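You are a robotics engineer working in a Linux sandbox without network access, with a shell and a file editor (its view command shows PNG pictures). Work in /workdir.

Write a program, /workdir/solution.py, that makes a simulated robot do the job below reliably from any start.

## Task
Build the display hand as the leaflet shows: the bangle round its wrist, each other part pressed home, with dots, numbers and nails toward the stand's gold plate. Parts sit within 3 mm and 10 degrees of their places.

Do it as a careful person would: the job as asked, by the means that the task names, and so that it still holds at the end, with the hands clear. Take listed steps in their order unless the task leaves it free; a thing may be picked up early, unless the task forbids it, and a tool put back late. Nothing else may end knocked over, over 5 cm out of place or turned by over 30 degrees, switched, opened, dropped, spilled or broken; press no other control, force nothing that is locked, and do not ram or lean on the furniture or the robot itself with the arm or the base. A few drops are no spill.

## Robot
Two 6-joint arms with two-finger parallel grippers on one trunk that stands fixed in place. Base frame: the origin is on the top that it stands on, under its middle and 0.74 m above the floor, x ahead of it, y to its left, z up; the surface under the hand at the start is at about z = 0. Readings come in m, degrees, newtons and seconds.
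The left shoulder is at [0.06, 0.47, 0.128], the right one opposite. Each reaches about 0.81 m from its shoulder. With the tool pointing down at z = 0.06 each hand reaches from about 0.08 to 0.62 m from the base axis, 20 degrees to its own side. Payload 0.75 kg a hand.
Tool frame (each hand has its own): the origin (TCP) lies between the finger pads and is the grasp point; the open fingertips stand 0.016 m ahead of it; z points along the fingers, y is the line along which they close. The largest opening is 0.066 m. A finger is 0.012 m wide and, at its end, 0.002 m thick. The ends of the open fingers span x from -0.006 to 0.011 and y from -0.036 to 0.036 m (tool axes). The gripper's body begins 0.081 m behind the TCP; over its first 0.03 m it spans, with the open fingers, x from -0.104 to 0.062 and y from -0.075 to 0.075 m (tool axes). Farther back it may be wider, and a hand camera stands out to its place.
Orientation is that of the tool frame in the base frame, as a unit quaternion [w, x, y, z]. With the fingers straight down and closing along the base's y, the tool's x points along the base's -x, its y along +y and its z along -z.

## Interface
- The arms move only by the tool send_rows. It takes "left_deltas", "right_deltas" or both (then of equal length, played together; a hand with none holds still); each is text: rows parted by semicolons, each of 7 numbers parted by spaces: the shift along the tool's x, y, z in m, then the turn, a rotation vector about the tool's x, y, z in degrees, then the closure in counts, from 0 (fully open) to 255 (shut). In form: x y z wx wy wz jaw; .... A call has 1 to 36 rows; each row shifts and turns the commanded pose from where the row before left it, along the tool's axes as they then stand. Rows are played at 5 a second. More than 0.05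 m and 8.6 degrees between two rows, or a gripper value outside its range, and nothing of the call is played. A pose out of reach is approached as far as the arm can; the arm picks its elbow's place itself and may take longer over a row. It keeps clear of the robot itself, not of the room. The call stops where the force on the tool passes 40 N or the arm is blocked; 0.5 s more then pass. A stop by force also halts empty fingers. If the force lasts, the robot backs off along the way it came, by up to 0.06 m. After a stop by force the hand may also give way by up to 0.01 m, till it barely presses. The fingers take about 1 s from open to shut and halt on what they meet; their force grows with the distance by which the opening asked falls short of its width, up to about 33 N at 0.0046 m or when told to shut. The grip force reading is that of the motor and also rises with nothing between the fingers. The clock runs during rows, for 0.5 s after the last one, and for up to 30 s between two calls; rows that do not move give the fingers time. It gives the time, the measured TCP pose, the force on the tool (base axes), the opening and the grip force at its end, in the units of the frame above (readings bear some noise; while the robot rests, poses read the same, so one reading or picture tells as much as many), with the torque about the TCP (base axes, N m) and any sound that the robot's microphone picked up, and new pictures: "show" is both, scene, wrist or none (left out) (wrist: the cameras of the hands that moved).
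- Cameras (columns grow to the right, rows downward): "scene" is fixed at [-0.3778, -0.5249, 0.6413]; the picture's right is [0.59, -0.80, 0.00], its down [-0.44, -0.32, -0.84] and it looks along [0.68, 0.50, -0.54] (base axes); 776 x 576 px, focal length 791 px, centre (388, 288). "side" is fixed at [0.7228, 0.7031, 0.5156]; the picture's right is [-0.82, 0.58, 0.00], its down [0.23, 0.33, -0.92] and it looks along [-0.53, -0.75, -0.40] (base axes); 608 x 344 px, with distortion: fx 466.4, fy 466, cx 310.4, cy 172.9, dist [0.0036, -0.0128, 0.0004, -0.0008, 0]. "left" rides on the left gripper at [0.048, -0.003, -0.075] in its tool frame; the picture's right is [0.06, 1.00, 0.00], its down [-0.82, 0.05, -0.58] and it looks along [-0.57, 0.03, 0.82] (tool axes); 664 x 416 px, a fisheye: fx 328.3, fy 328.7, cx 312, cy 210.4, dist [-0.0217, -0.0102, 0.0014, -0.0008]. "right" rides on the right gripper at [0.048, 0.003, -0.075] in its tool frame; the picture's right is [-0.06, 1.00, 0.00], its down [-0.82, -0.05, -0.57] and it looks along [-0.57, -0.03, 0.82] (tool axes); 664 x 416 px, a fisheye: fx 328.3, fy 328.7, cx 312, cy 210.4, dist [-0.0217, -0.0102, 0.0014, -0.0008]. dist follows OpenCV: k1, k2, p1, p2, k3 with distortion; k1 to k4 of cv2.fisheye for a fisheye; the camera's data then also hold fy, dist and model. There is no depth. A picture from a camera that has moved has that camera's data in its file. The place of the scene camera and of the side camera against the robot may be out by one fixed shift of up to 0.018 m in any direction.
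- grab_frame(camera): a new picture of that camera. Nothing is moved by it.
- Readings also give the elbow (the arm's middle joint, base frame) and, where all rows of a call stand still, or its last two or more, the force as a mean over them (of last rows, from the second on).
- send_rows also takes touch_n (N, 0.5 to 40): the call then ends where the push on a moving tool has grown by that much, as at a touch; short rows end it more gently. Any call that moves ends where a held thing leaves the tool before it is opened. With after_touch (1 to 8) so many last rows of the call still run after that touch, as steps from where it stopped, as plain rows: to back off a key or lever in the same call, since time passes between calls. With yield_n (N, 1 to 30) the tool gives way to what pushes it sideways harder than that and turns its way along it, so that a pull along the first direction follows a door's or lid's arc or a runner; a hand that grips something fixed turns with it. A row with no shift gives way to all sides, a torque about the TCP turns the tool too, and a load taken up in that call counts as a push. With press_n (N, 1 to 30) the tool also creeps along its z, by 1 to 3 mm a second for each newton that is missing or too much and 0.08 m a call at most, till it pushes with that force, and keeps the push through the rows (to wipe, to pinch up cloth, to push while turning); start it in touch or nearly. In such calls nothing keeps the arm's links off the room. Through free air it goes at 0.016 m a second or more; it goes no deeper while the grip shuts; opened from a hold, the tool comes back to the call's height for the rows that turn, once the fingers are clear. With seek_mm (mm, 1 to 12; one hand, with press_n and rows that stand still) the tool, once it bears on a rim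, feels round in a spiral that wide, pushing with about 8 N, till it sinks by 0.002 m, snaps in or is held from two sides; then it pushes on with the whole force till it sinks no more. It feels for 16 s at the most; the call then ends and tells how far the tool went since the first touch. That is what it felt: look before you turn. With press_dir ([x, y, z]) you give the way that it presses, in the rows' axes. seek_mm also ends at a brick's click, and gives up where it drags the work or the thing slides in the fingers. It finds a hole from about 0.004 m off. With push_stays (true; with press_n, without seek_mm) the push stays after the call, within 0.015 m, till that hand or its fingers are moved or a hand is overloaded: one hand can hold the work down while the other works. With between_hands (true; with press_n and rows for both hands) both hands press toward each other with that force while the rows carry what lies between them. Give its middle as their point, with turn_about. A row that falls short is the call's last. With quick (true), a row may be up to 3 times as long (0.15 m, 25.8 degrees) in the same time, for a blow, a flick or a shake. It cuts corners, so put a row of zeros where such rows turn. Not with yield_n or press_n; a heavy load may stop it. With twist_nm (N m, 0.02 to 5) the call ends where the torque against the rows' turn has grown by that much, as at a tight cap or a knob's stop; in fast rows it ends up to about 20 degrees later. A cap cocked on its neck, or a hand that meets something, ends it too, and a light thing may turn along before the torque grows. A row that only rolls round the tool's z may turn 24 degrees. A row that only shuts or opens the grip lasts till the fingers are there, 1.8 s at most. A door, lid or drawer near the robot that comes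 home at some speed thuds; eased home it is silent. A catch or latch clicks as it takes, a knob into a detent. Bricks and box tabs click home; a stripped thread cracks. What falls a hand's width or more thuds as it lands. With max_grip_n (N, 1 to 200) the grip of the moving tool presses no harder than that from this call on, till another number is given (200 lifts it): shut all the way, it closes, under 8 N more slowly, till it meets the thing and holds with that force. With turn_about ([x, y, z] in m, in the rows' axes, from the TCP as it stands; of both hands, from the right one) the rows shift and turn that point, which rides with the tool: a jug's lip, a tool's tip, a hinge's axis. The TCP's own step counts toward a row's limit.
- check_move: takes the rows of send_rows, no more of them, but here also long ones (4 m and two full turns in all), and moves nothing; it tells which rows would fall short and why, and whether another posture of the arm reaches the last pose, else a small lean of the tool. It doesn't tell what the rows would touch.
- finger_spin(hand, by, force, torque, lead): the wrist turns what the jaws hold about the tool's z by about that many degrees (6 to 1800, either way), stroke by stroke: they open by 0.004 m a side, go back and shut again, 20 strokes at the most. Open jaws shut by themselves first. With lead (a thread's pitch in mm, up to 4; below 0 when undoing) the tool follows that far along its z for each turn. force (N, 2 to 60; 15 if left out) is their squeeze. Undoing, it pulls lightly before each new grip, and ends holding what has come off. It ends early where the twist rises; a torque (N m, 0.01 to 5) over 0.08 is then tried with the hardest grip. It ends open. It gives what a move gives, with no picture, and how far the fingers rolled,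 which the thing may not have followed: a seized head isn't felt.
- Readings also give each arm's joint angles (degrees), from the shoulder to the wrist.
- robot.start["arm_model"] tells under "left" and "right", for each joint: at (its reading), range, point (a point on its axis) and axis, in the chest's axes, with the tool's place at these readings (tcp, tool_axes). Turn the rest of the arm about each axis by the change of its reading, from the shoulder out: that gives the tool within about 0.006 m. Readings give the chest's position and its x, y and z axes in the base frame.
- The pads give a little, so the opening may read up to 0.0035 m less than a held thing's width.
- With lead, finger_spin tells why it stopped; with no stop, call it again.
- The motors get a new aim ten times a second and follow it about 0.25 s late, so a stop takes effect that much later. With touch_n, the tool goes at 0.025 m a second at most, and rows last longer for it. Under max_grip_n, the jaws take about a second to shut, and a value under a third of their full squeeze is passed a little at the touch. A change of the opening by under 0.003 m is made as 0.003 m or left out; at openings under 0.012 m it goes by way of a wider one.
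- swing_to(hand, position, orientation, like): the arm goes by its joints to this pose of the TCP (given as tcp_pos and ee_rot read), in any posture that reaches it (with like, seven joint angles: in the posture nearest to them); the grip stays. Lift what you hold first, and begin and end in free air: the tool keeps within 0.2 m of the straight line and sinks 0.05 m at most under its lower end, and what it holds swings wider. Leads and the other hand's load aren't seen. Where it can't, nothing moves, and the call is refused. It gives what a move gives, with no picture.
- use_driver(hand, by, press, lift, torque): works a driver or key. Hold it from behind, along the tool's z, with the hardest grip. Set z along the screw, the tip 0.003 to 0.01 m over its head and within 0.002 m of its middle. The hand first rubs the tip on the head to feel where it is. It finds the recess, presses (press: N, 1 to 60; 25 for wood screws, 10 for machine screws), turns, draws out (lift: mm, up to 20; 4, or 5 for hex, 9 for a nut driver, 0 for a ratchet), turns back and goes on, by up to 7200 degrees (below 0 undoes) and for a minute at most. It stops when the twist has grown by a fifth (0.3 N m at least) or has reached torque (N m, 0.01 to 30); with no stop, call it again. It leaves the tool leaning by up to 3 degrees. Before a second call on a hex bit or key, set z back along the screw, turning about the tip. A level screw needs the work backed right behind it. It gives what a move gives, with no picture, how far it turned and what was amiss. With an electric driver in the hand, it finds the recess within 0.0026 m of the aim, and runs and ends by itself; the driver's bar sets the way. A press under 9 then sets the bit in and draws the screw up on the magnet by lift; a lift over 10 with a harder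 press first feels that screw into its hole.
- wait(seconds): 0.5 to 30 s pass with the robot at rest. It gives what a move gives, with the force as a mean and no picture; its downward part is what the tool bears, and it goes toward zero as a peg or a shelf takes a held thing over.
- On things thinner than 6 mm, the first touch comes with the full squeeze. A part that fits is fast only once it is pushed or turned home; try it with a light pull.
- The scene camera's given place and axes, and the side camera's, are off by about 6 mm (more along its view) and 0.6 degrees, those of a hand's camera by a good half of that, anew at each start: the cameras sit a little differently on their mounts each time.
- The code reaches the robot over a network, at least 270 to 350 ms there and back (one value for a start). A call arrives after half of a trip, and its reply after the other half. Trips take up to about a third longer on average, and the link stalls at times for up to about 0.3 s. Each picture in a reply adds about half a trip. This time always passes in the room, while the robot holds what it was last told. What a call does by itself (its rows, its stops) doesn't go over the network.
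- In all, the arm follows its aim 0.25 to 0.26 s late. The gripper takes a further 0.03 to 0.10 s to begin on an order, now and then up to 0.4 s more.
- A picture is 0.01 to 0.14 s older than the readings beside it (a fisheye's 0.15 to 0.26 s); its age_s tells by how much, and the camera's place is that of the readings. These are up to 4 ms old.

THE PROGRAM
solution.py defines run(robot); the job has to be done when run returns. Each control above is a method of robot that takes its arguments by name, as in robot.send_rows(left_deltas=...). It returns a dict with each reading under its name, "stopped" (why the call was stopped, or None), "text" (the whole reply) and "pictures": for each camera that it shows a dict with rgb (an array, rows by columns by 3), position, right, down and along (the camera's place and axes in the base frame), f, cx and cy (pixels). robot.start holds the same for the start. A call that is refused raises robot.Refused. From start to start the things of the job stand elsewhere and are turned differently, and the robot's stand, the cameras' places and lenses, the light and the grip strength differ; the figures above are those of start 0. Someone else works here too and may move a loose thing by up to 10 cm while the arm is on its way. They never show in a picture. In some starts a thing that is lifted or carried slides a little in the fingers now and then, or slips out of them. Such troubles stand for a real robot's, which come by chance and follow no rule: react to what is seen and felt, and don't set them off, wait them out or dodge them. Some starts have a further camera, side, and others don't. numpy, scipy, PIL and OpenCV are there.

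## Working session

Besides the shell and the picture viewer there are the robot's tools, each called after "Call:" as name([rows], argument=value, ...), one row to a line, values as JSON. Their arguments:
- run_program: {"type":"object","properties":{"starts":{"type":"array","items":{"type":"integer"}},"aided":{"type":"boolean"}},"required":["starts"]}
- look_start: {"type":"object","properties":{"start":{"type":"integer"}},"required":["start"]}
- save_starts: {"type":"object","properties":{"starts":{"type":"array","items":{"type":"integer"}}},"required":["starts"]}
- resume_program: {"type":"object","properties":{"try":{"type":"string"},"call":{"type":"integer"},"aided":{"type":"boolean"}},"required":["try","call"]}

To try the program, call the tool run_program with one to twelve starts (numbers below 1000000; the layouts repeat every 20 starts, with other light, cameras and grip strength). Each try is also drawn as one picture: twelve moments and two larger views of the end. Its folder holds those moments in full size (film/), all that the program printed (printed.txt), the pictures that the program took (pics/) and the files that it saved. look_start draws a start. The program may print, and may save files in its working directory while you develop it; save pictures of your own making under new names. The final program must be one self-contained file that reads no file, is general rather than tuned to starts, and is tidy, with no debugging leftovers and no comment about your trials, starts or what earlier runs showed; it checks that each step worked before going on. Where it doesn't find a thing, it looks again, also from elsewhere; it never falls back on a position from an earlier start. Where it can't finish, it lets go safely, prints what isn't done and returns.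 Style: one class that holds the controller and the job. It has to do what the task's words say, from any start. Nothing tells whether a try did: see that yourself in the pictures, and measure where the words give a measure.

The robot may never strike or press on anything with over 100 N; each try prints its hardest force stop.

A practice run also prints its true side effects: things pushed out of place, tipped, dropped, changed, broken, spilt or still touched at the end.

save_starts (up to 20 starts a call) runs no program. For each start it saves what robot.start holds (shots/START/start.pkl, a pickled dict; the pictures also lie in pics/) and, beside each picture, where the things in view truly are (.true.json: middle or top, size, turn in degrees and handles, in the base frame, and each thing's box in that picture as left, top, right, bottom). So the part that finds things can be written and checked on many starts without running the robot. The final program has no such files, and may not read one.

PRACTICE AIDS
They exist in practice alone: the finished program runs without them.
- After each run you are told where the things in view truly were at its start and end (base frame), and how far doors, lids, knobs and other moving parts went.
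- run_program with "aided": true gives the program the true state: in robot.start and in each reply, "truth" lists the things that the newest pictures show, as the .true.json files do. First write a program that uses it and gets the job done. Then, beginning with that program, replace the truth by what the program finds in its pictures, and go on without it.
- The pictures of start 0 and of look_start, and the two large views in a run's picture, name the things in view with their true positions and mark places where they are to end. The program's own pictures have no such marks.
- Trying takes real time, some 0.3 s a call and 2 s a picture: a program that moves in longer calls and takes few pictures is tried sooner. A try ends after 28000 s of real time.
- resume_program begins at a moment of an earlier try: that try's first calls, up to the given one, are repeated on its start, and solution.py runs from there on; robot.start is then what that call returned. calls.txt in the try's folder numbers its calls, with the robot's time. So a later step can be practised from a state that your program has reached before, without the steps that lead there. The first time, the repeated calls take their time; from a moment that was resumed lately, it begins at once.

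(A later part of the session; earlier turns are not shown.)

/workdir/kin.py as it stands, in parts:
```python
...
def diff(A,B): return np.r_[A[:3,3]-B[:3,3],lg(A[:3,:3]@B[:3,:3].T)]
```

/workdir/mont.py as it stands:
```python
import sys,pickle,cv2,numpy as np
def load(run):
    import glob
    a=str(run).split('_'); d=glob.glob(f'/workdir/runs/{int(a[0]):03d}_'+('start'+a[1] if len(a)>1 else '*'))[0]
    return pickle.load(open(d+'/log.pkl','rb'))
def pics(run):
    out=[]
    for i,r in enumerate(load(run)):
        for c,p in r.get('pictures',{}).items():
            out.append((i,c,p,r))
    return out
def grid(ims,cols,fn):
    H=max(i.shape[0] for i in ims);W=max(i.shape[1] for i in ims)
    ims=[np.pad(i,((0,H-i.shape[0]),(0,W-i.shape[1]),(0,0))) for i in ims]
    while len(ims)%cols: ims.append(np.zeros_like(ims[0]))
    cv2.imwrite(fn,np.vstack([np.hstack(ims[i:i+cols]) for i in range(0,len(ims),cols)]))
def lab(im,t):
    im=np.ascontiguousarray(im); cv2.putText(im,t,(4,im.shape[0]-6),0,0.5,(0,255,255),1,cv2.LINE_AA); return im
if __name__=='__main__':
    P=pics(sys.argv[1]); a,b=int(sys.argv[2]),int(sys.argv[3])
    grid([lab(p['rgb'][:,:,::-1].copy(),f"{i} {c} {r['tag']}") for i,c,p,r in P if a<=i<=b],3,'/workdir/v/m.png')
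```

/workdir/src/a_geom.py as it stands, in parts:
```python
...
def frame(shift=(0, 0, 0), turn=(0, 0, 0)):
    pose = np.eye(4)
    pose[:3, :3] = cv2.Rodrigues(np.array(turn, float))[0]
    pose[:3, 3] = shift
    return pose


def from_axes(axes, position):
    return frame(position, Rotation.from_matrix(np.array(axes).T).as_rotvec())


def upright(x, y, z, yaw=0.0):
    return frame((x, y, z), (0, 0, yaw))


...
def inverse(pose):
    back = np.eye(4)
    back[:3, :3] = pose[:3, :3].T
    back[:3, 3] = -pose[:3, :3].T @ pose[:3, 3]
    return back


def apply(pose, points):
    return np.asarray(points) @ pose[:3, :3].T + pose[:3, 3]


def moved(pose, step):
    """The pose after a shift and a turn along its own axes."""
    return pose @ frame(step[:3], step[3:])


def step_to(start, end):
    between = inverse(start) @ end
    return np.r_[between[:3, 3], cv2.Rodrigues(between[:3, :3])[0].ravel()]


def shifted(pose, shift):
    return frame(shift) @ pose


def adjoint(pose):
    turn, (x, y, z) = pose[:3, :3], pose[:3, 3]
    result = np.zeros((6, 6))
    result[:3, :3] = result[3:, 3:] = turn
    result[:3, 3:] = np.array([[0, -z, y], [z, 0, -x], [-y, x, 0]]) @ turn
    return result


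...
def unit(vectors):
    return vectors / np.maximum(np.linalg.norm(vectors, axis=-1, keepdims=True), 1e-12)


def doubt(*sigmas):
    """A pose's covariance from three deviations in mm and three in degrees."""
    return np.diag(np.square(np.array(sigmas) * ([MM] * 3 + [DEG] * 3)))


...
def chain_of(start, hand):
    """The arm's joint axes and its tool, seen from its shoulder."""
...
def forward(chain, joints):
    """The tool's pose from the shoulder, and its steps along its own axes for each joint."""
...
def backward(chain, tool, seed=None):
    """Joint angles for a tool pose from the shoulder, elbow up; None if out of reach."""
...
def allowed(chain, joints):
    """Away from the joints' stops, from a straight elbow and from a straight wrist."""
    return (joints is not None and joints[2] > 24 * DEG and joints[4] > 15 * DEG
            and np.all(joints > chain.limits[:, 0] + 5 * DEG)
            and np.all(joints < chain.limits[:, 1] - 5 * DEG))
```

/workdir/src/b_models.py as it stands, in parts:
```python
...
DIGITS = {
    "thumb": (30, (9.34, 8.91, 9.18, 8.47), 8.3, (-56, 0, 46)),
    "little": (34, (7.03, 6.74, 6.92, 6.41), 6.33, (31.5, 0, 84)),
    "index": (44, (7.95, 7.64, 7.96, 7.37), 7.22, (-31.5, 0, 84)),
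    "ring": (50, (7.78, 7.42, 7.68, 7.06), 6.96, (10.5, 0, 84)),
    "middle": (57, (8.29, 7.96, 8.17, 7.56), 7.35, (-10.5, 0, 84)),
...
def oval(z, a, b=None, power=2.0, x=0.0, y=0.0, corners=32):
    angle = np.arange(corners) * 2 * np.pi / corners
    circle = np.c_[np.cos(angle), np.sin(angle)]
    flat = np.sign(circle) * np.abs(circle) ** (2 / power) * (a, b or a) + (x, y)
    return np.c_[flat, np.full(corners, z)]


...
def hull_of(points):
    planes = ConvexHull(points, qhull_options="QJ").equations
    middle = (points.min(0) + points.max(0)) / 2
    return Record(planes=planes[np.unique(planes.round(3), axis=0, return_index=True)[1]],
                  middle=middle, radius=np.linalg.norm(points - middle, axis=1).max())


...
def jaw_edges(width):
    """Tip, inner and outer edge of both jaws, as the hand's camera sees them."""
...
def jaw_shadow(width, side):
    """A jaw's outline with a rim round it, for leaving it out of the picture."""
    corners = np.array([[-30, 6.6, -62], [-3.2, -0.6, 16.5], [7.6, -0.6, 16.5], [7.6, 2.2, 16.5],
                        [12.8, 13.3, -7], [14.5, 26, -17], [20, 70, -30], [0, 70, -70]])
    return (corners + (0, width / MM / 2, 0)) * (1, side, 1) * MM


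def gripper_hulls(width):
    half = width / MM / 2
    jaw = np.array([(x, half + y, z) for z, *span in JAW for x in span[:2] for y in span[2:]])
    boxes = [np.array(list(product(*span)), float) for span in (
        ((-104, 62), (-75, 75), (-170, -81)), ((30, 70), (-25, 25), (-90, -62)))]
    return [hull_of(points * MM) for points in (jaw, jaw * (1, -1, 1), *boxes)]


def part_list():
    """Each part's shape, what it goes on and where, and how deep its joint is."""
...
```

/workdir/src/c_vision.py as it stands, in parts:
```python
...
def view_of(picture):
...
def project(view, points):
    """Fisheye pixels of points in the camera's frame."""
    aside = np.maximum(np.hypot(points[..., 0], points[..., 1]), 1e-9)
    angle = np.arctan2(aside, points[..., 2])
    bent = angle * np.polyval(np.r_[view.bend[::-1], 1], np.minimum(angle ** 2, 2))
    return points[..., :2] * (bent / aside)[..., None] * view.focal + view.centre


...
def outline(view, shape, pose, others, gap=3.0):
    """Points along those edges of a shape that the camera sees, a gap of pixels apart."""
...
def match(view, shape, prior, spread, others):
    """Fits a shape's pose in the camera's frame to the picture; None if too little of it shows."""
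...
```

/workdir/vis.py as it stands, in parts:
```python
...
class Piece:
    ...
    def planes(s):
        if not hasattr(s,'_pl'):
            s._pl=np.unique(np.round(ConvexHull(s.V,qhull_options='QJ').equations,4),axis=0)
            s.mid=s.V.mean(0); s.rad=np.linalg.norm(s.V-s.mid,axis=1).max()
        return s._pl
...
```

```bash
cd /workdir/src && cat > e_core.py <<'E'
# ---------------------------------------------------------------- the job

FLOOR = 4 * MM
ROOM = 15 * MM
WOBBLE = doubt(0.4, 0.4, 0.4, 0.15, 0.15, 0.15)
SHAPE_ERROR = doubt(0.15, 0.15, 0.2, 0.25, 0.25, 0.4)
UP = np.array([0.0, 0.0, 1.0])
TRUNK = np.concatenate([oval(z, radius, x=x, corners=16) for z, radius, x in (
    (20, 47, 0), (50, 47, 0), (80, 40, 0), (110, 30, -5), (150, 25, -15), (190, 25, -25))]) * MM


class Setback(Exception):
    """A step did not work out."""


class Builder:
    def __init__(self, robot):
        self.robot = robot
        self.parts = part_list()
        self.arms = {}
        self.nodes = {}
        self.cov = np.zeros((0, 0))
        self.built = []
        for hand in ("left", "right"):
            self.set_up(hand, robot.start)

    def set_up(self, hand, start):
        chain = chain_of(start, hand)
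        arm = self.arms[hand] = Record(
            chain=chain, joints=chain.rest, bias=np.zeros(6), anchored=False, load=None,
            rising=LAG_RISING.copy(), falling=LAG_FALLING.copy(), opening=OPENING,
            mount=inverse(tool_reading(start, hand)) @ camera_reading(start["pictures"][hand]))
        self.place(hand + " base", None, chain.shoulder, doubt(3, 3, 3, 0.6, 0.6, 0.6))
        self.place(hand + " joints", hand + " base", None, np.eye(6) * (1.7 * DEG) ** 2)
        self.place(hand + " tool", hand + " joints", np.eye(4), WOBBLE)
        self.place(hand + " camera", hand + " tool", arm.mount, doubt(3.5, 3.5, 3.5, 0.5, 0.5, 0.5))
        self.place(hand + " jaws", hand + " tool", np.eye(4), doubt(0.7, 0.7, 0.7, 0.3, 0.3, 0.3))
        self.take_in(hand, start)

    # ------------------------------------------------------------ where things are

    def place(self, name, parent, pose, spread):
        """Enters a frame afresh, with its pose on its parent and the doubt about that."""
        if name not in self.nodes:
            self.nodes[name] = Record(slot=slice(len(self.cov), len(self.cov) + 6))
            self.cov = np.pad(self.cov, (0, 6))
        node = self.nodes[name]
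        node.parent, node.pose = parent, pose
        self.cov[node.slot] = self.cov[:, node.slot] = 0
        self.cov[node.slot, node.slot] = spread

    def loosen(self, name, spread):
        slot = self.nodes[name].slot
        self.cov[slot, slot] += spread

    def trace(self, name):
        """A frame's pose in the room, and its steps for each unknown of the filter."""
        if name is None:
            return np.eye(4), np.zeros((6, len(self.cov)))
        node = self.nodes[name]
        pose, own = node.pose, np.eye(6)
        if pose is None:
            arm = self.arms[name.split()[0]]
            pose, own = forward(arm.chain, arm.joints + arm.bias)
        above, rates = self.trace(node.parent)
        rates = adjoint(inverse(pose)) @ rates
        rates[:, node.slot] += own
        return above @ pose, rates

    def between(self, origin, name):
        """The same as seen from another frame."""
        (start, start_rates), (end, end_rates) = self.trace(origin), self.trace(name)
        pose = inverse(start) @ end
        return pose, end_rates - adjoint(inverse(pose)) @ start_rates

    def pose(self, name, origin=None):
        return self.between(origin, name)[0]

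    def hang(self, name, parent):
        """Lets a frame ride on another one from now on."""
        node = self.nodes[name]
        change = np.eye(len(self.cov))
        node.pose, change[node.slot] = self.between(parent, name)
        node.parent = parent
        self.cov = change @ self.cov @ change.T

    def fuse(self, origin, name, fit, error=SHAPE_ERROR):
        """Takes in a measurement of one frame's pose as seen from another."""
        done = np.zeros(len(self.cov))
        for _ in range(2):
            pose, rates = self.between(origin, name)
            spread = rates @ self.cov @ rates.T + error
            gain = self.cov @ rates.T @ np.linalg.inv(np.eye(6) + fit.info @ spread)
            change = gain @ (fit.pull + fit.info @ (step_to(pose, fit.at) + rates @ done)) - done
            done += change
            for key, node in self.nodes.items():
                if node.pose is None:
                    self.arms[key.split()[0]].bias += change[node.slot]
                else:
                    node.pose = moved(node.pose, change[node.slot])
        self.cov -= gain @ fit.info @ rates @ self.cov
        self.cov = (self.cov + self.cov.T) / 2

    def known(self):
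        return [name for name in self.parts if name in self.nodes]

    # ------------------------------------------------------------ looking

    def photograph(self, hand):
        arm = self.arms[hand]
        picture = self.robot.grab_frame(camera=hand)["pictures"][hand]
        self.stand_at(hand, camera_reading(picture) @ inverse(arm.mount))
        view = view_of(picture)
        view.hand, view.camera = hand, hand + " camera"
        if arm.load is None:
            self.see(view, hand + " jaws", jaw_edges(arm.width), [])
        jaws = self.pose(hand + " jaws", view.camera)
        for side in (1, -1):
            corners = project(view, apply(jaws, jaw_shadow(arm.width, side)))
            cv2.fillPoly(view.hidden, [corners.round().astype(np.int32)], 1)
        return view

    def in_the_way(self, view, name):
        return [(self.parts[other].shape, self.pose(other, view.camera))
                for other in self.known() if other != name]

    def see(self, view, name, shape=None, others=None):
        """Matches one thing where it is expected. True: found, False: not there, None: out of sight."""
        pose, rates = self.between(view.camera, name)
        fit = match(view, shape or self.parts[name].shape, pose,
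                    rates @ self.cov @ rates.T + SHAPE_ERROR,
                    self.in_the_way(view, name) if others is None else others)
        if fit is None:
            return None
        if fit.quality > 0.5:
            self.fuse(view.camera, name, fit)
        return fit.quality > 0.5

    def look(self, hand, names):
        view = self.photograph(hand)
        return {name: self.see(view, name) for name in names}

    # ------------------------------------------------------------ moving

    def stand_at(self, hand, tool):
        """Notes the arm's pose. Part of its error is new after a move, the more the longer that was."""
        arm, node = self.arms[hand], self.nodes[hand + " tool"]
        joints = backward(arm.chain, inverse(arm.chain.shoulder) @ tool, arm.joints)
        if joints is None:
            return
        kept = np.exp(-np.linalg.norm(joints - getattr(arm, "before", joints)))
        node.pose = moved(np.eye(4), kept * step_to(np.eye(4), node.pose))
        self.cov[node.slot] *= kept
        self.cov[:, node.slot] *= kept
        self.cov[node.slot, node.slot] += (1 - kept ** 2) * WOBBLE
        arm.joints = arm.before = joints

    def take_in(self, hand, reply):
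        arm = self.arms[hand]
        arm.joints = np.array(reply[hand + "_joint angles"])[JOINTS] * DEG
        arm.width = reply[hand + "_width"]
        arm.force = np.array(reply[hand + "_wrist_force"])
        self.stand_at(hand, tool_reading(reply, hand))
        if reply["stopped"] or not arm.anchored:
            arm.asked, arm.anchored = arm.joints, False

    def jaws_at(self, hand, joints):
        arm = self.arms[hand]
        base, tool, jaws = (self.nodes[f"{hand} {key}"].pose for key in ("base", "tool", "jaws"))
        return base @ forward(arm.chain, joints + arm.bias)[0] @ tool @ jaws

    def joints_for(self, hand, pose, seed=None):
        """The readings at which the jaws truly stand at a pose; None if that is out of reach."""
        arm = self.arms[hand]
        base, tool, jaws = (self.nodes[f"{hand} {key}"].pose for key in ("base", "tool", "jaws"))
        joints = backward(arm.chain, inverse(base) @ pose @ inverse(tool @ jaws),
                          None if seed is None else seed + arm.bias)
        return None if joints is None else joints - arm.bias

    def reaches(self, hand, pose, seed=None):
        joints = self.joints_for(hand, pose, seed)
        return joints if allowed(self.arms[hand].chain, joints) else None

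    def swing(self, hand, joints):
        """Goes to joint angles by the robot's own path; after that the command is known exactly."""
        arm = self.arms[hand]
        asked = joints + (arm.rising + arm.falling) / 2
        tool = arm.chain.shoulder @ forward(arm.chain, asked)[0]
        reply = self.robot.swing_to(
            hand=hand, position=tool[:3, 3].tolist(), like=np.insert(asked / DEG, 2, 0).tolist(),
            orientation=np.roll(Rotation.from_matrix(tool[:3, :3]).as_quat(), 1).tolist())
        arm.asked, arm.anchored = asked, True
        self.take_in(hand, reply)

    def send(self, hand, commands, **options):
        """Plays joint commands as rows, with the jaws at the arm's opening."""
        arm = self.arms[hand]
        count = int(np.clip(round(255 * (1 - arm.opening / OPENING)), 0, 255))
        rows, last = [], forward(arm.chain, arm.asked)[0]
        for command in commands:
            step = step_to(last, forward(arm.chain, command)[0])
            pieces = int(max(np.linalg.norm(step[:3]) / 0.047, np.linalg.norm(step[3:]) / (8.2 * DEG)))
            for joints in np.linspace(arm.asked, command, pieces + 2)[1:]:
                tool = forward(arm.chain, joints)[0]
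                step = step_to(last, tool) / [1, 1, 1, DEG, DEG, DEG]
                rows.append(" ".join(f"{value:.6f}" for value in step) + f" {count}")
                last = tool
            arm.asked = command
        for first in range(0, len(rows), 36):
            reply = self.robot.send_rows(**{hand + "_deltas": "; ".join(rows[first:first + 36])},
                                         **options)
            self.take_in(hand, reply)
            if reply["stopped"]:
                return False
        return True

    def drive(self, hand, path, push=None):
        """Follows a path of joint angles. Each command leads its joint by what friction and weight
        take from it; in free air that lead is learned. A push adds what bends the joints to a force."""
        arm = self.arms[hand]
        lead, last, way = arm.asked - arm.joints, arm.joints, np.zeros(6)
        if push is not None:
            lead = np.clip(lead, arm.falling, arm.rising)
        commands = []
        for joints in path:
            going = np.abs(joints - last) > 0.015 * DEG
            way, last = np.where(going, np.sign(joints - last), way), np.where(going, joints, last)
            lead = np.select([way > 0, way < 0], [arm.rising, arm.falling], lead)
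            commands.append(joints + lead)
        if push is not None:
            commands = np.array(commands) + push
        done = self.send(hand, list(commands) + [commands[-1]])
        if done and push is None:
            lag = arm.asked - arm.joints
            for known, side in ((arm.rising, 1), (arm.falling, -1)):
                known += (way == side) * 0.7 * np.clip(lag - known, -0.7 * DEG, 0.7 * DEG)
        return done

    def eased(self, start, end, pace):
        """Shares of a move from rest to rest, one for each row."""
        step = step_to(start, end)
        rows = 1 + int(1.5 * max(np.linalg.norm(step[:3]) / pace, np.linalg.norm(step[3:]) / (7 * DEG)))
        return (1 - np.cos(np.linspace(0, np.pi, rows + 1)[1:])) / 2

    def line(self, hand, poses, pace=0.012):
        """Joint angles that take the jaws in straight lines through poses."""
        joints, start, path = self.arms[hand].joints, self.pose(hand + " jaws"), []
        for end in poses:
            for share in self.eased(start, end, pace):
                joints = self.joints_for(hand, moved(start, share * step_to(start, end)), joints)
                if joints is None:
                    raise Setback("a move leads out of reach")
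                path.append(joints)
            start = end
        return path

    def go(self, hand, *poses, pace=0.012):
        if not self.drive(hand, self.line(hand, poses, pace)):
            raise Setback("the hand met something")

    def settle(self, hand, name, goal, within, pace=0.012):
        """Brings a frame that rides on the jaws to a pose, and makes up for what it falls short."""
        for _ in range(5):
            self.go(hand, goal @ self.pose(hand + " jaws", name), pace=pace)
            miss = step_to(goal, self.pose(name))
            shift = goal[:3, :3] @ miss[:3]
            if (np.hypot(*shift[:2]) < within and abs(shift[2]) < 1.3 * MM
                    and np.linalg.norm(miss[3:]) < 0.8 * DEG):
                return

    def grip(self, hand, opening):
        arm = self.arms[hand]
        arm.opening = opening
        self.send(hand, [arm.asked])

    # ------------------------------------------------------------ keeping clear

    def obstacles(self, without=None):
        return np.concatenate([TRUNK] + [apply(self.pose(name), self.parts[name].shape.cloud)
                                         for name in self.known() if name != without])

    def bulk(self, width, name=None, held=None):
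        """The convex bodies that move with the jaws, each with its pose on them."""
        bodies = [(hull, np.eye(4)) for hull in gripper_hulls(width)]
        if name:
            shape = self.parts[name].shape
            bodies += [(hull, held) for hull in shape.hulls.values() or [hull_of(shape.cloud)]]
        return bodies

    def way_out(self, hand, pose, bulk, cloud):
        """A pose in free air that the jaws reach from this one in a straight line; None if none."""
        joints = self.reaches(hand, pose)
        least = min(clearance(pose, bulk, cloud) - 0.5 * MM, 3 * MM)
        around = [(np.cos(a), np.sin(a), 0.3) for a in np.arange(12) * np.pi / 6]
        homeward = self.arms[hand].chain.shoulder[:3, 3] - pose[:3, 3]
        for way in [UP, -pose[:3, 2]] + sorted(unit(np.array(around)), key=lambda w: -w @ homeward):
            for distance in np.arange(4, 100, 4) * MM:
                there = shifted(pose, way * distance)
                room = clearance(there, bulk, cloud)
                if room < least or room >= ROOM:
                    break
            if room >= ROOM and joints is not None and self.reaches(hand, there, joints) is not None:
                return there
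        return None

    def travel(self, hand, goal):
        """Moves through free air to a pose of the jaws, round whatever stands between."""
        arm = self.arms[hand]
        if not arm.anchored:
            self.swing(hand, arm.joints)
        held = self.pose(arm.load, hand + " jaws") if arm.load else None
        bulk, cloud = self.bulk(max(arm.width, arm.opening), arm.load, held), self.obstacles(arm.load)
        ends = [(self.pose(hand + " jaws"), arm.joints), (goal, self.reaches(hand, goal))]
        if ends[1][1] is None:
            raise Setback("a place is out of reach")
        least = min([clearance(pose, bulk, cloud) for pose, _ in ends] + [ROOM]) - 2 * MM
        detours = []
        for pose, joints in ends:
            home = unit((arm.chain.shoulder[:3, 3] - pose[:3, 3]) * (1, 1, 0))
            axes = np.array([home, np.cross(UP, home), UP]) * MM
            stops = [self.reaches(hand, shifted(pose, shift @ axes), joints) for shift in np.array([
                (0, 0, 30), (0, 0, 70), (0, 0, 130), (60, 0, 30), (110, 0, 70), (30, 80, 20),
                (30, -80, 20), (100, 100, 30), (100, -100, 30)])]
            detours.append([joints] + [stop for stop in stops if stop is not None])
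        routes = [(arm.joints, first, second, ends[1][1]) for first, second in product(*detours)]
        routes.sort(key=lambda route: np.linalg.norm(np.diff(route, axis=0)[:, :3], axis=1).sum())
        free = {}

        def leg_is_free(leg, start, end, spare):
            key = (leg, start.tobytes(), end.tobytes())
            if key not in free:
                steps = 2 + int(np.abs((end - start) * (1, 1, 1, 0.4, 0.4, 0.2)).max() / (1.2 * DEG))
                free[key] = all(
                    clearance(self.jaws_at(hand, start + share * (end - start)), bulk, cloud)
                    >= least + spare * min(share, 1 - share, 0.25) * 4 for share in np.linspace(0, 1, steps))
            return free[key]

        for route in routes:
            legs = list(zip(route, route[1:]))
            spare = min(15 * MM, np.abs(route[2] - route[1])[:3].max() * 0.03)
            if all(leg_is_free(k, *legs[k], spare * (k == 1)) for k in (0, 2, 1)):
                break
        else:
            raise Setback("no free way")
        path = []
        for start, end in legs:
            if np.any(start != end):
                rows = 2 + int(1.4 * np.abs((end - start) / (5, 6, 7, 8, 8, 8)).max() / DEG)
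                path += [start + (end - start) * (1 - np.cos(a)) / 2
                         for a in np.linspace(0, np.pi, rows + 1)[1:]]
        if not self.drive(hand, path):
            raise Setback("the hand met something")

E
cat > d_misc.py <<'E'
# ---------------------------------------------------------------- readings and distances

def tool_reading(reply, hand):
    turn = Rotation.from_quat(np.roll(reply[hand + "_ee_rot"], -1))
    return frame(reply[hand + "_tcp_pos"], turn.as_rotvec())


def camera_reading(picture):
    return from_axes([picture[key] for key in ("right", "down", "along")], picture["position"])


def clearance(pose, bulk, cloud):
    """The least distance of convex bodies at a pose from a cloud of points and from the trays."""
    least = 0.05
    for hull, place in bulk:
        place = pose @ place
        near = cloud[np.sum((cloud - apply(place, hull.middle)) ** 2, 1) < (hull.radius + least) ** 2]
        if len(near):
            depth = apply(inverse(place), near) @ hull.planes[:, :3].T + hull.planes[:, 3]
            least = min(least, depth.max(1).min())
        least = min(least, apply(place, hull.corners)[:, 2].min() - FLOOR)
    return least


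E
python3 - <<'E'
import re
p='/workdir/src/b_models.py'; s=open(p).read()
s=s.replace("""                  middle=middle, radius=np.linalg.norm(points - middle, axis=1).max())""","""                  corners=points, middle=middle,
                  radius=np.linalg.norm(points - middle, axis=1).max())""")
open(p,'w').write(s)
E
cat > f_job.py <<'E'

E
cat > /workdir/make.sh <<'E'
cd /workdir && cat src/*.py > prog.py
E
cd /workdir && sh make.sh && cat > t7.py <<'E'
import sys,time; from prog import *; import prog
from mont import load,grid,lab; from mdl0 import NAMES
from dbg import truth_poses,overlay
np.set_printoptions(precision=2,suppress=True,linewidth=200)
log=load(sys.argv[1])
class Fake:
    start=log[0]
    def grab_frame(s,camera): return s.r
rb=Fake(); b=Builder(rb)
T=truth_poses(log)
for n,p in T.items(): b.place(n,None,p,doubt(2,2,0.3,0.15,0.15,2))
fits=[]; m0=prog.match
def m(view,shape,prior,spread,others):
    f=m0(view,shape,prior,spread,others); fits.append((shape,prior,f,others)); return f
prog.match=m; ims=[]
for i,r in enumerate(log[1:],1):
    for h in('left','right'):
        if h in r.get('pictures',{}):
            rb.r=r; b.take_in(h,r); t=time.time(); fits.clear(); v=b.photograph(h); out=' jaws %.2f'%fits[0][2].quality
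            for n in b.known():
                b.see(v,n); s,p,f,_=fits[-1]
                if f: out+=' %s %.2f/%d/%.1f'%(n[:3]+n[-4:-3]*('nail' in n),f.quality,f.count,np.linalg.norm(project(v,p[:3,3])-project(v,f.pose[:3,3])))
            print(i,h,r['tag'],'%.1fs'%(time.time()-t),out)
            ims.append(lab(overlay(v,r['pictures'][h]['rgb'],fits,1),f'{i}'))
for n in T: print(n,step_to(T[n],b.pose(n))/([MM]*3+[DEG]*3))
for h in b.arms: print(b.arms[h].bias/DEG,*[step_to(a,b.nodes[h+' '+k].pose)/([MM]*3+[DEG]*3) for k,a in(('base',b.arms[h].chain.shoulder),('camera',b.arms[h].mount),('jaws',np.eye(4)))])
grid([ims[k] for k in(0,3,5,10,12,19,24,25,33) if k<len(ims)],3,'v/m.png')
E
cat > dbg.py <<'E'
from prog import *
import prog
TN={'hand stand':'stand','jade bangle':'bangle','wrist piece':'wrist','palm piece':'palm','thumb piece':'thumb','index finger piece':'index','middle finger piece':'middle','ring finger piece':'ring','little finger piece':'little','red nail tip':'thumb nail','pink nail tip':'index nail','gold nail tip':'middle nail','purple nail tip':'ring nail','teal nail tip':'little nail'}
def truth_pose(t):
    n=TN[t['name']]; off=(0,0.95,0) if n=='stand' else (11.5,0,0) if n=='palm' else (0,0.64,0) if 'nail' in n else (0,0,11) if n in DIGITS else (0,0,0)
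    return upright(*t['centre'][:2],t['foot_top_z'][0],t['yaw']*DEG)@frame(np.array(off)*MM)
def truth_poses(log):
    T={}
    for r in log:
        for t in r.get('truth',[]):
            if t['name'] in TN and TN[t['name']] not in T: T[TN[t['name']]]=truth_pose(t)
    return T
def overlay(v,rgb,fits,k=2):
    im=cv2.resize(rgb[:,:,::-1],None,fx=k,fy=k,interpolation=cv2.INTER_CUBIC)
    cs,_=cv2.findContours(v.hidden,cv2.RETR_LIST,cv2.CHAIN_APPROX_NONE)
    cv2.polylines(im,[c*k for c in cs],True,(0,160,160),1)
    for shape,prior,f,others in fits:
        if f is None: continue
        for pose,col in((prior,(0,0,255)),(f.pose,(255,80,0) if f.quality>0.5 else (255,0,255))):
            e=outline(v,shape,pose,others,4.)
            for u in project(v,apply(pose,e.points)) if len(e.cue) else []:
                cv2.circle(im,tuple(np.round(((u+.5)*k-.5)*16).astype(int)),8 if k==1 else 12,col,-1,cv2.LINE_AA,4)
    return im
E
python3 t7.py 5_9
```

```text
1 left tray far 0.2s  jaws 0.99 sta 0.94/149/23.2 wri 0.89/133/5.5 ban 0.93/167/1.7 pal 0.73/233/0.4
2 left jaw 0.1s  jaws 0.99 sta 0.94/161/0.1 wri 0.87/136/0.1 ban 0.93/167/0.1 pal 0.69/193/0.1
3 left jaw 0.1s  jaws 0.99 sta 0.94/163/0.0 wri 0.88/136/0.0 ban 0.93/167/0.0 pal 0.70/125/0.1
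4 left jaw 0.1s  jaws 0.99 sta 0.94/163/0.1 wri 0.89/133/0.1 ban 0.94/167/0.1 pal 0.69/71/0.0
5 left jaw 0.1s  jaws 0.99 sta 0.94/150/0.1 wri 0.89/136/0.1 ban 0.93/167/0.1 pal 0.72/232/0.2
6 left palm 0.1s  jaws 0.98 sta 0.82/59/9.0 ban 0.99/48/0.5 pal 0.84/282/0.3
7 left palm 0.1s  jaws 0.99 sta 0.96/125/0.8 wri 0.81/108/1.1 pal 0.78/281/0.2 midn 0.60/18/0.1
8 left palm 0.1s  jaws 0.89 sta 0.77/74/0.3 wri 0.86/105/0.3 ban 0.95/99/0.2 pal 0.73/245/0.5 ind 0.65/24/0.5 rin 0.39/17/0.8
9 left palm 0.1s  jaws 0.99 sta 0.94/138/0.7 wri 0.97/77/0.7 ban 0.87/101/0.3 pal 0.74/375/0.2 ind 0.64/28/0.3 thun 0.87/16/0.7 rinn 0.83/12/0.5 midn 0.83/19/0.3
10 left palm 0.1s  jaws 0.93 wri 0.86/115/0.4 ban 0.90/80/0.5 pal 0.75/400/0.3
11 left wrist 0.1s  jaws 1.00 sta 0.95/137/0.2 wri 0.85/158/0.3 pal 0.74/286/0.6 ind 0.57/28/0.4 rin 0.33/17/0.2 mid 0.74/16/0.1 midn 0.61/19/0.1
12 left bangle 0.1s  jaws 0.99 wri 0.95/59/0.3 ban 0.90/246/0.4 pal 0.75/260/0.1
13 left stand 0.1s  jaws 0.99 sta 0.81/267/0.7 thu 0.80/20/0.5 lit 0.59/21/0.4 ind 0.74/41/0.6 rin 0.61/33/0.4 mid 0.70/30/0.3 thun 0.86/24/0.4 litn 0.92/13/0.5 indn 0.67/19/0.5 rinn 0.88/20/0.2 midn 0.92/28/0.4
14 left stand 0.1s  jaws 0.98 sta 0.91/189/0.4 thu 0.52/17/0.1 lit 0.66/18/0.1 ind 0.75/41/0.1 rin 0.65/30/0.2 mid 0.69/27/0.1 midn 0.76/27/0.2
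15 left stand 0.1s  jaws 0.97 sta 0.96/313/0.5 thun 0.93/19/0.5 midn 0.90/31/0.3
16 left stand 0.1s  jaws 0.98 sta 0.91/299/1.1 wri 0.93/75/0.3 ban 0.68/25/0.2 thun 0.92/36/0.2 litn 0.73/16/0.2 rinn 0.81/30/0.1 midn 0.94/37/0.1
17 left stand 0.1s  jaws 0.98 sta 0.79/221/0.8 pal 0.85/29/0.3 thu 0.67/19/0.2 lit 0.56/20/0.1 ind 0.72/35/0.2 rin 0.62/30/0.1 mid 0.76/28/0.2 thun 0.86/27/0.1 litn 0.81/19/0.1 indn 0.63/16/0.1 rinn 0.87/19/0.0 midn 0.85/25/0.1
18 left stand 0.1s  jaws 1.00 sta 0.80/237/0.4 thu 0.73/20/0.1 lit 0.55/19/0.0 ind 0.71/38/0.1 rin 0.62/33/0.1 mid 0.79/28/0.1 thun 0.90/25/0.1 litn 0.85/12/0.0 indn 0.63/15/0.1 rinn 0.87/17/0.0 midn 0.87/26/0.1
19 left stand 0.1s  jaws 0.99 sta 0.80/222/0.2 pal 0.89/31/0.1 thu 0.70/18/0.0 lit 0.65/19/0.0 ind 0.74/36/0.1 rin 0.65/30/0.1 mid 0.73/28/0.1 thun 0.86/27/0.1 litn 0.86/18/0.1 indn 0.74/15/0.1 rinn 0.93/19/0.0 midn 0.83/25/0.1
21 right ftray far 0.2s  jaws 0.99 sta 0.98/135/16.7 thu 0.80/41/2.1 lit 0.79/38/0.0 ind 0.92/22/0.1 rin 0.88/50/0.0 mid 0.83/54/0.5 thun 0.71/36/0.5 litn 0.79/28/0.4 indn 0.94/31/0.7 rinn 0.66/31/0.5 midn 0.93/31/0.0
22 right jaw 0.1s  jaws 0.98 sta 0.98/140/0.0 thu 0.79/42/0.1 lit 0.79/37/0.0 rin 0.84/50/0.1 thun 0.72/37/0.1 litn 0.80/29/0.0 indn 0.95/30/0.2 rinn 0.64/31/0.1 midn 0.94/31/0.0
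23 right jaw 0.1s  jaws 0.88 sta 0.98/140/0.0 thu 0.84/25/0.1 lit 0.76/37/0.1 thun 0.78/37/0.1 litn 0.80/29/0.0 indn 0.95/30/0.1 rinn 0.67/30/0.0 midn 0.94/30/0.0
24 right jaw 0.1s  jaws 0.92 sta 0.98/140/0.0 lit 0.68/27/0.0 ind 0.99/17/0.0 thun 0.76/37/0.1 litn 0.81/29/0.0 indn 0.96/30/0.1 rinn 0.69/30/0.0 midn 0.93/30/0.0
25 right jaw 0.1s  jaws 0.99 sta 0.97/135/0.1 thu 0.80/42/0.0 lit 0.79/37/0.0 ind 0.91/22/0.0 rin 0.85/50/0.0 mid 0.82/54/0.2 thun 0.75/37/0.0 litn 0.81/29/0.0 indn 0.96/30/0.1 rinn 0.66/30/0.0 midn 0.94/31/0.0
26 right fingers 0.1s  jaws 0.96 sta 0.98/56/0.9 thu 0.74/58/1.8 lit 0.81/57/0.2 ind 0.80/70/0.2 rin 0.77/77/0.1 mid 0.82/80/0.3
27 right nails 0.1s  jaws 0.98 sta 0.99/52/0.4 thu 0.83/50/0.3 lit 0.83/49/0.0 ind 0.85/48/0.0 rin 0.80/64/0.1 mid 0.87/62/0.0 thun 0.86/58/0.1 litn 0.89/45/0.3 indn 0.93/48/0.1 rinn 0.81/56/0.1 midn 0.93/48/0.1
28 right nails 0.2s  jaws 0.99 sta 0.96/128/2.1 wri 0.77/38/0.4 ban 0.56/22/0.1 pal 0.90/47/0.1 thu 0.77/60/0.6 lit 0.92/37/0.1 ind 0.96/21/0.0 mid 0.85/91/0.3 thun 0.84/43/0.2 litn 0.82/35/0.9 indn 0.78/36/0.7 rinn 0.87/42/0.3 midn 0.87/35/0.2
29 right fingers 0.1s  jaws 0.99 sta 0.97/141/0.5 thu 0.84/59/0.8 lit 0.83/49/0.1 ind 0.80/43/0.1 rin 0.88/65/0.2 mid 0.81/65/1.0 litn 0.97/34/0.6 indn 0.94/39/0.3 rinn 0.91/36/0.4
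30 right fingers 0.1s  jaws 0.83 thu 0.83/64/0.5 lit 0.76/55/0.0 ind 0.89/61/0.1 rin 0.90/71/0.1 mid 0.78/89/0.3 thun 0.85/45/0.0 rinn 0.83/39/0.2 midn 0.85/37/0.2
31 right fingers 0.1s  jaws 0.76 thu 0.93/53/0.5 lit 0.85/47/0.0 rin 0.91/59/0.2 mid 0.77/63/0.0 thun 0.92/40/0.8 litn 0.98/32/0.2 rinn 0.94/34/0.2 midn 0.97/14/0.1
32 right ftray far 0.1s  jaws 0.99 sta 0.98/138/0.5 thu 0.80/41/0.2 lit 0.82/38/0.1 ind 0.93/22/0.1 rin 0.89/50/0.1 mid 0.84/54/0.1 thun 0.79/36/0.1 litn 0.83/29/0.0 indn 0.96/31/0.1 rinn 0.66/31/0.0 midn 0.93/33/0.1
33 right stand 0.1s  jaws 0.99 sta 0.94/258/1.6 wri 0.96/37/0.3 ban 0.80/45/0.0 pal 0.80/89/0.1 ind 0.64/43/0.4
34 right stand 0.1s  jaws 0.99 sta 0.95/252/0.3 wri 0.92/41/0.4 ban 0.45/20/0.1 pal 0.78/89/0.2
35 right stand 0.1s  jaws 0.99 sta 0.98/196/0.5 wri 0.92/56/0.2 ban 0.65/38/0.2 pal 0.79/75/0.1 lit 0.78/23/0.3 ind 0.84/55/0.2 rin 0.86/61/0.1
36 right stand 0.1s  jaws 0.97 sta 0.97/211/0.5 wri 0.93/58/0.1 ban 0.66/34/0.0 pal 0.81/78/0.1 ind 0.80/62/0.2 rin 0.81/65/0.1
37 right stand 0.1s  jaws 0.98 sta 0.97/195/0.4 wri 0.92/56/0.2 ban 0.67/38/0.2 pal 0.78/75/0.0 lit 0.75/21/0.2 ind 0.83/55/0.2 rin 0.86/61/0.1
38 right stand 0.1s  jaws 1.00 sta 0.89/289/1.1 wri 0.90/71/0.2 ban 0.95/46/0.1
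stand [-0.06 -0.75 -0.09 -0.07 -0.06 -0.41]
bangle [-0.01  0.52  0.12  0.01 -0.14 -0.13]
wrist [-0.54  0.34  0.15 -0.08 -0.07  0.21]
palm [-0.35  0.62 -0.16 -0.02 -0.    0.25]
thumb [ 0.47  0.32  0.08 -0.03  0.    0.21]
index [-0.3  -0.15 -0.1   0.01 -0.03 -0.46]
middle [ 0.17 -0.44 -0.01  0.01  0.01 -0.53]
ring [ 0.58 -0.02  0.01 -0.01  0.01  0.09]
little [ 0.54  0.21 -0.   -0.    0.02  0.27]
thumb nail [ 0.53 -0.37  0.02  0.08 -0.   -0.24]
index nail [ 0.13  0.3   0.02  0.02 -0.02 -0.88]
middle nail [ 0.79  0.37  0.12  0.05 -0.   -0.23]
ring nail [ 0.3  -0.23 -0.05  0.02 -0.    0.57]
little nail [ 0.28 -0.07 -0.09  0.02 -0.   -0.29]
[-0.44 -0.14  0.1   1.85 -2.1  -4.16] [-5.73  2.11 -0.27 -0.01  0.16  0.05] [-0.85 -2.55  1.79 -0.19  0.12  0.25] [ 0.53  0.09 -0.39  0.27  0.01  0.09]
[ 1.54  0.16 -0.43 -5.66  0.53 -1.83] [ 0.15  4.78 -0.69 -0.43  0.02  0.19] [-1.69 -4.45  3.77  0.35  0.19 -0.07] [ 1.11  0.15 -0.37 -0.12 -0.18  0.02]
```

```bash
cd /workdir && for r in 5_1 5_14 5_17 4; do python3 t7.py $r > /tmp/o.txt; head -1 /tmp/o.txt | cut -c1-200; grep -m1 right /tmp/o.txt | cut -c1-220; tail -2 /tmp/o.txt; done; python3 t7.py 5_9 >/dev/null
```

```text
1 left tray far 0.1s  jaws 1.00 sta 0.90/145/19.9 wri 0.95/120/5.3 ban 0.96/167/1.1 pal 0.80/225/1.2 ind 0.82/23/0.9
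21 right ftray far 0.1s  jaws 1.00 sta 0.94/168/25.4 thu 0.87/40/4.5 lit 0.81/36/0.2 ind 0.94/28/0.3 rin 0.91/48/0.2 mid 0.83/53/0.2 thun 0.60/35/0.5 litn 0.78/25/0.9 indn 0.95/31/0.9 rinn 0.75/29/0.5 midn 0.91/30/0.1
[-1.19 -0.22 -0.69  4.   -0.53  2.01] [-5.27  3.51 -1.44 -0.45  0.6   0.15] [-1.9   1.42 -4.39 -0.09  0.21  0.16] [ 0.88  0.11 -0.24  0.19 -0.04 -0.06]
[ 1.06 -0.06  0.04 -3.09 -3.04  4.27] [-8.67  0.75 -0.41 -0.1   0.05  0.13] [-2.1   0.81  1.19  0.04 -0.33 -0.05] [ 1.09  0.17 -0.1  -0.14 -0.07  0.1 ]
1 left tray far 0.1s  jaws 0.99 sta 0.92/163/15.8 wri 0.88/134/5.4 ban 0.97/163/1.9 pal 0.77/235/0.5 ind 0.95/13/0.5
21 right ftray far 0.1s  jaws 0.99 sta 0.98/146/2.4 thu 0.86/40/1.7 lit 0.77/35/0.4 ind 0.84/42/0.5 rin 0.89/46/0.0 mid 0.90/36/0.5 thun 0.72/32/0.4 litn 0.79/28/0.6 indn 0.96/29/1.3 rinn 0.59/30/0.2 midn 0.94/29/0.5
[ 0.01  0.1   0.55  0.31 -2.98  0.48] [-6.08  0.89  1.05 -0.05 -0.14 -0.  ] [-3.44 -3.74  0.65  0.13  0.11 -0.22] [ 1.   -0.25 -0.26  0.2  -0.11  0.09]
[ 0.49 -0.18 -0.12 -1.95 -0.66 -0.65] [-2.85  1.68 -0.38 -0.06  0.25  0.06] [ 0.15 -1.44  1.8  -0.19  0.    0.37] [ 1.08  0.14 -0.24 -0.1  -0.18 -0.12]
1 left tray far 0.1s  jaws 0.99 sta 0.95/148/15.6 wri 0.91/124/4.5 ban 0.95/162/1.9 pal 0.79/232/0.6
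21 right ftray far 0.1s  jaws 0.99 sta 0.96/135/14.5 thu 0.70/40/1.1 lit 0.77/36/0.1 ind 0.86/43/0.0 rin 0.77/47/0.2 mid 0.82/51/0.2 thun 0.67/33/0.5 litn 0.80/28/0.6 indn 0.96/28/0.6 rinn 0.68/30/0.4 midn 0.90/29/0.4
[ 0.17 -0.04 -0.26 -0.2  -2.27  0.81] [-7.16  1.61  0.14 -0.02  0.31 -0.02] [ 0.03  0.71 -3.5  -0.09  0.29 -0.11] [ 0.9   0.12 -0.05  0.24 -0.08  0.07]
[-0.53  0.1  -0.26  1.92 -0.97 -0.45] [-4.5  -1.48 -0.93  0.11 -0.03 -0.07] [ 3.1  -0.69 -0.98 -0.11  0.02  0.25] [ 1.32  0.16 -0.63 -0.04 -0.22 -0.1 ]
1 left stand far 0.1s  jaws 0.99 sta 0.82/268/15.1 wri 0.88/35/2.6 ban 0.93/66/1.2
20 right ftray far 0.2s  jaws 0.99 sta 0.91/139/15.7 thu 0.84/40/3.9 lit 0.80/36/0.3 ind 0.87/39/0.8 rin 0.87/46/0.3 mid 0.84/52/0.4 thun 0.65/35/0.4 litn 0.71/27/2.2 indn 0.90/27/1.7 rinn 0.62/29/1.0 midn 0.91/31/0.4
[-0.22 -0.61  0.04  0.84 -1.39 -1.32] [-4.11  0.93 -0.17  0.07  0.56  0.03] [-1.65  3.77 -6.19  0.02  0.05  0.17] [ 1.11  0.32 -0.13  0.16 -0.17  0.01]
[ 0.29  0.15  0.12 -0.95 -1.95  2.25] [-5.43  0.31  0.71 -0.16 -0.2   0.04] [ 1.72  1.26  0.17 -0.15  0.04  0.17] [ 1.05  0.18 -0.27 -0.17 -0.09  0.02]
```

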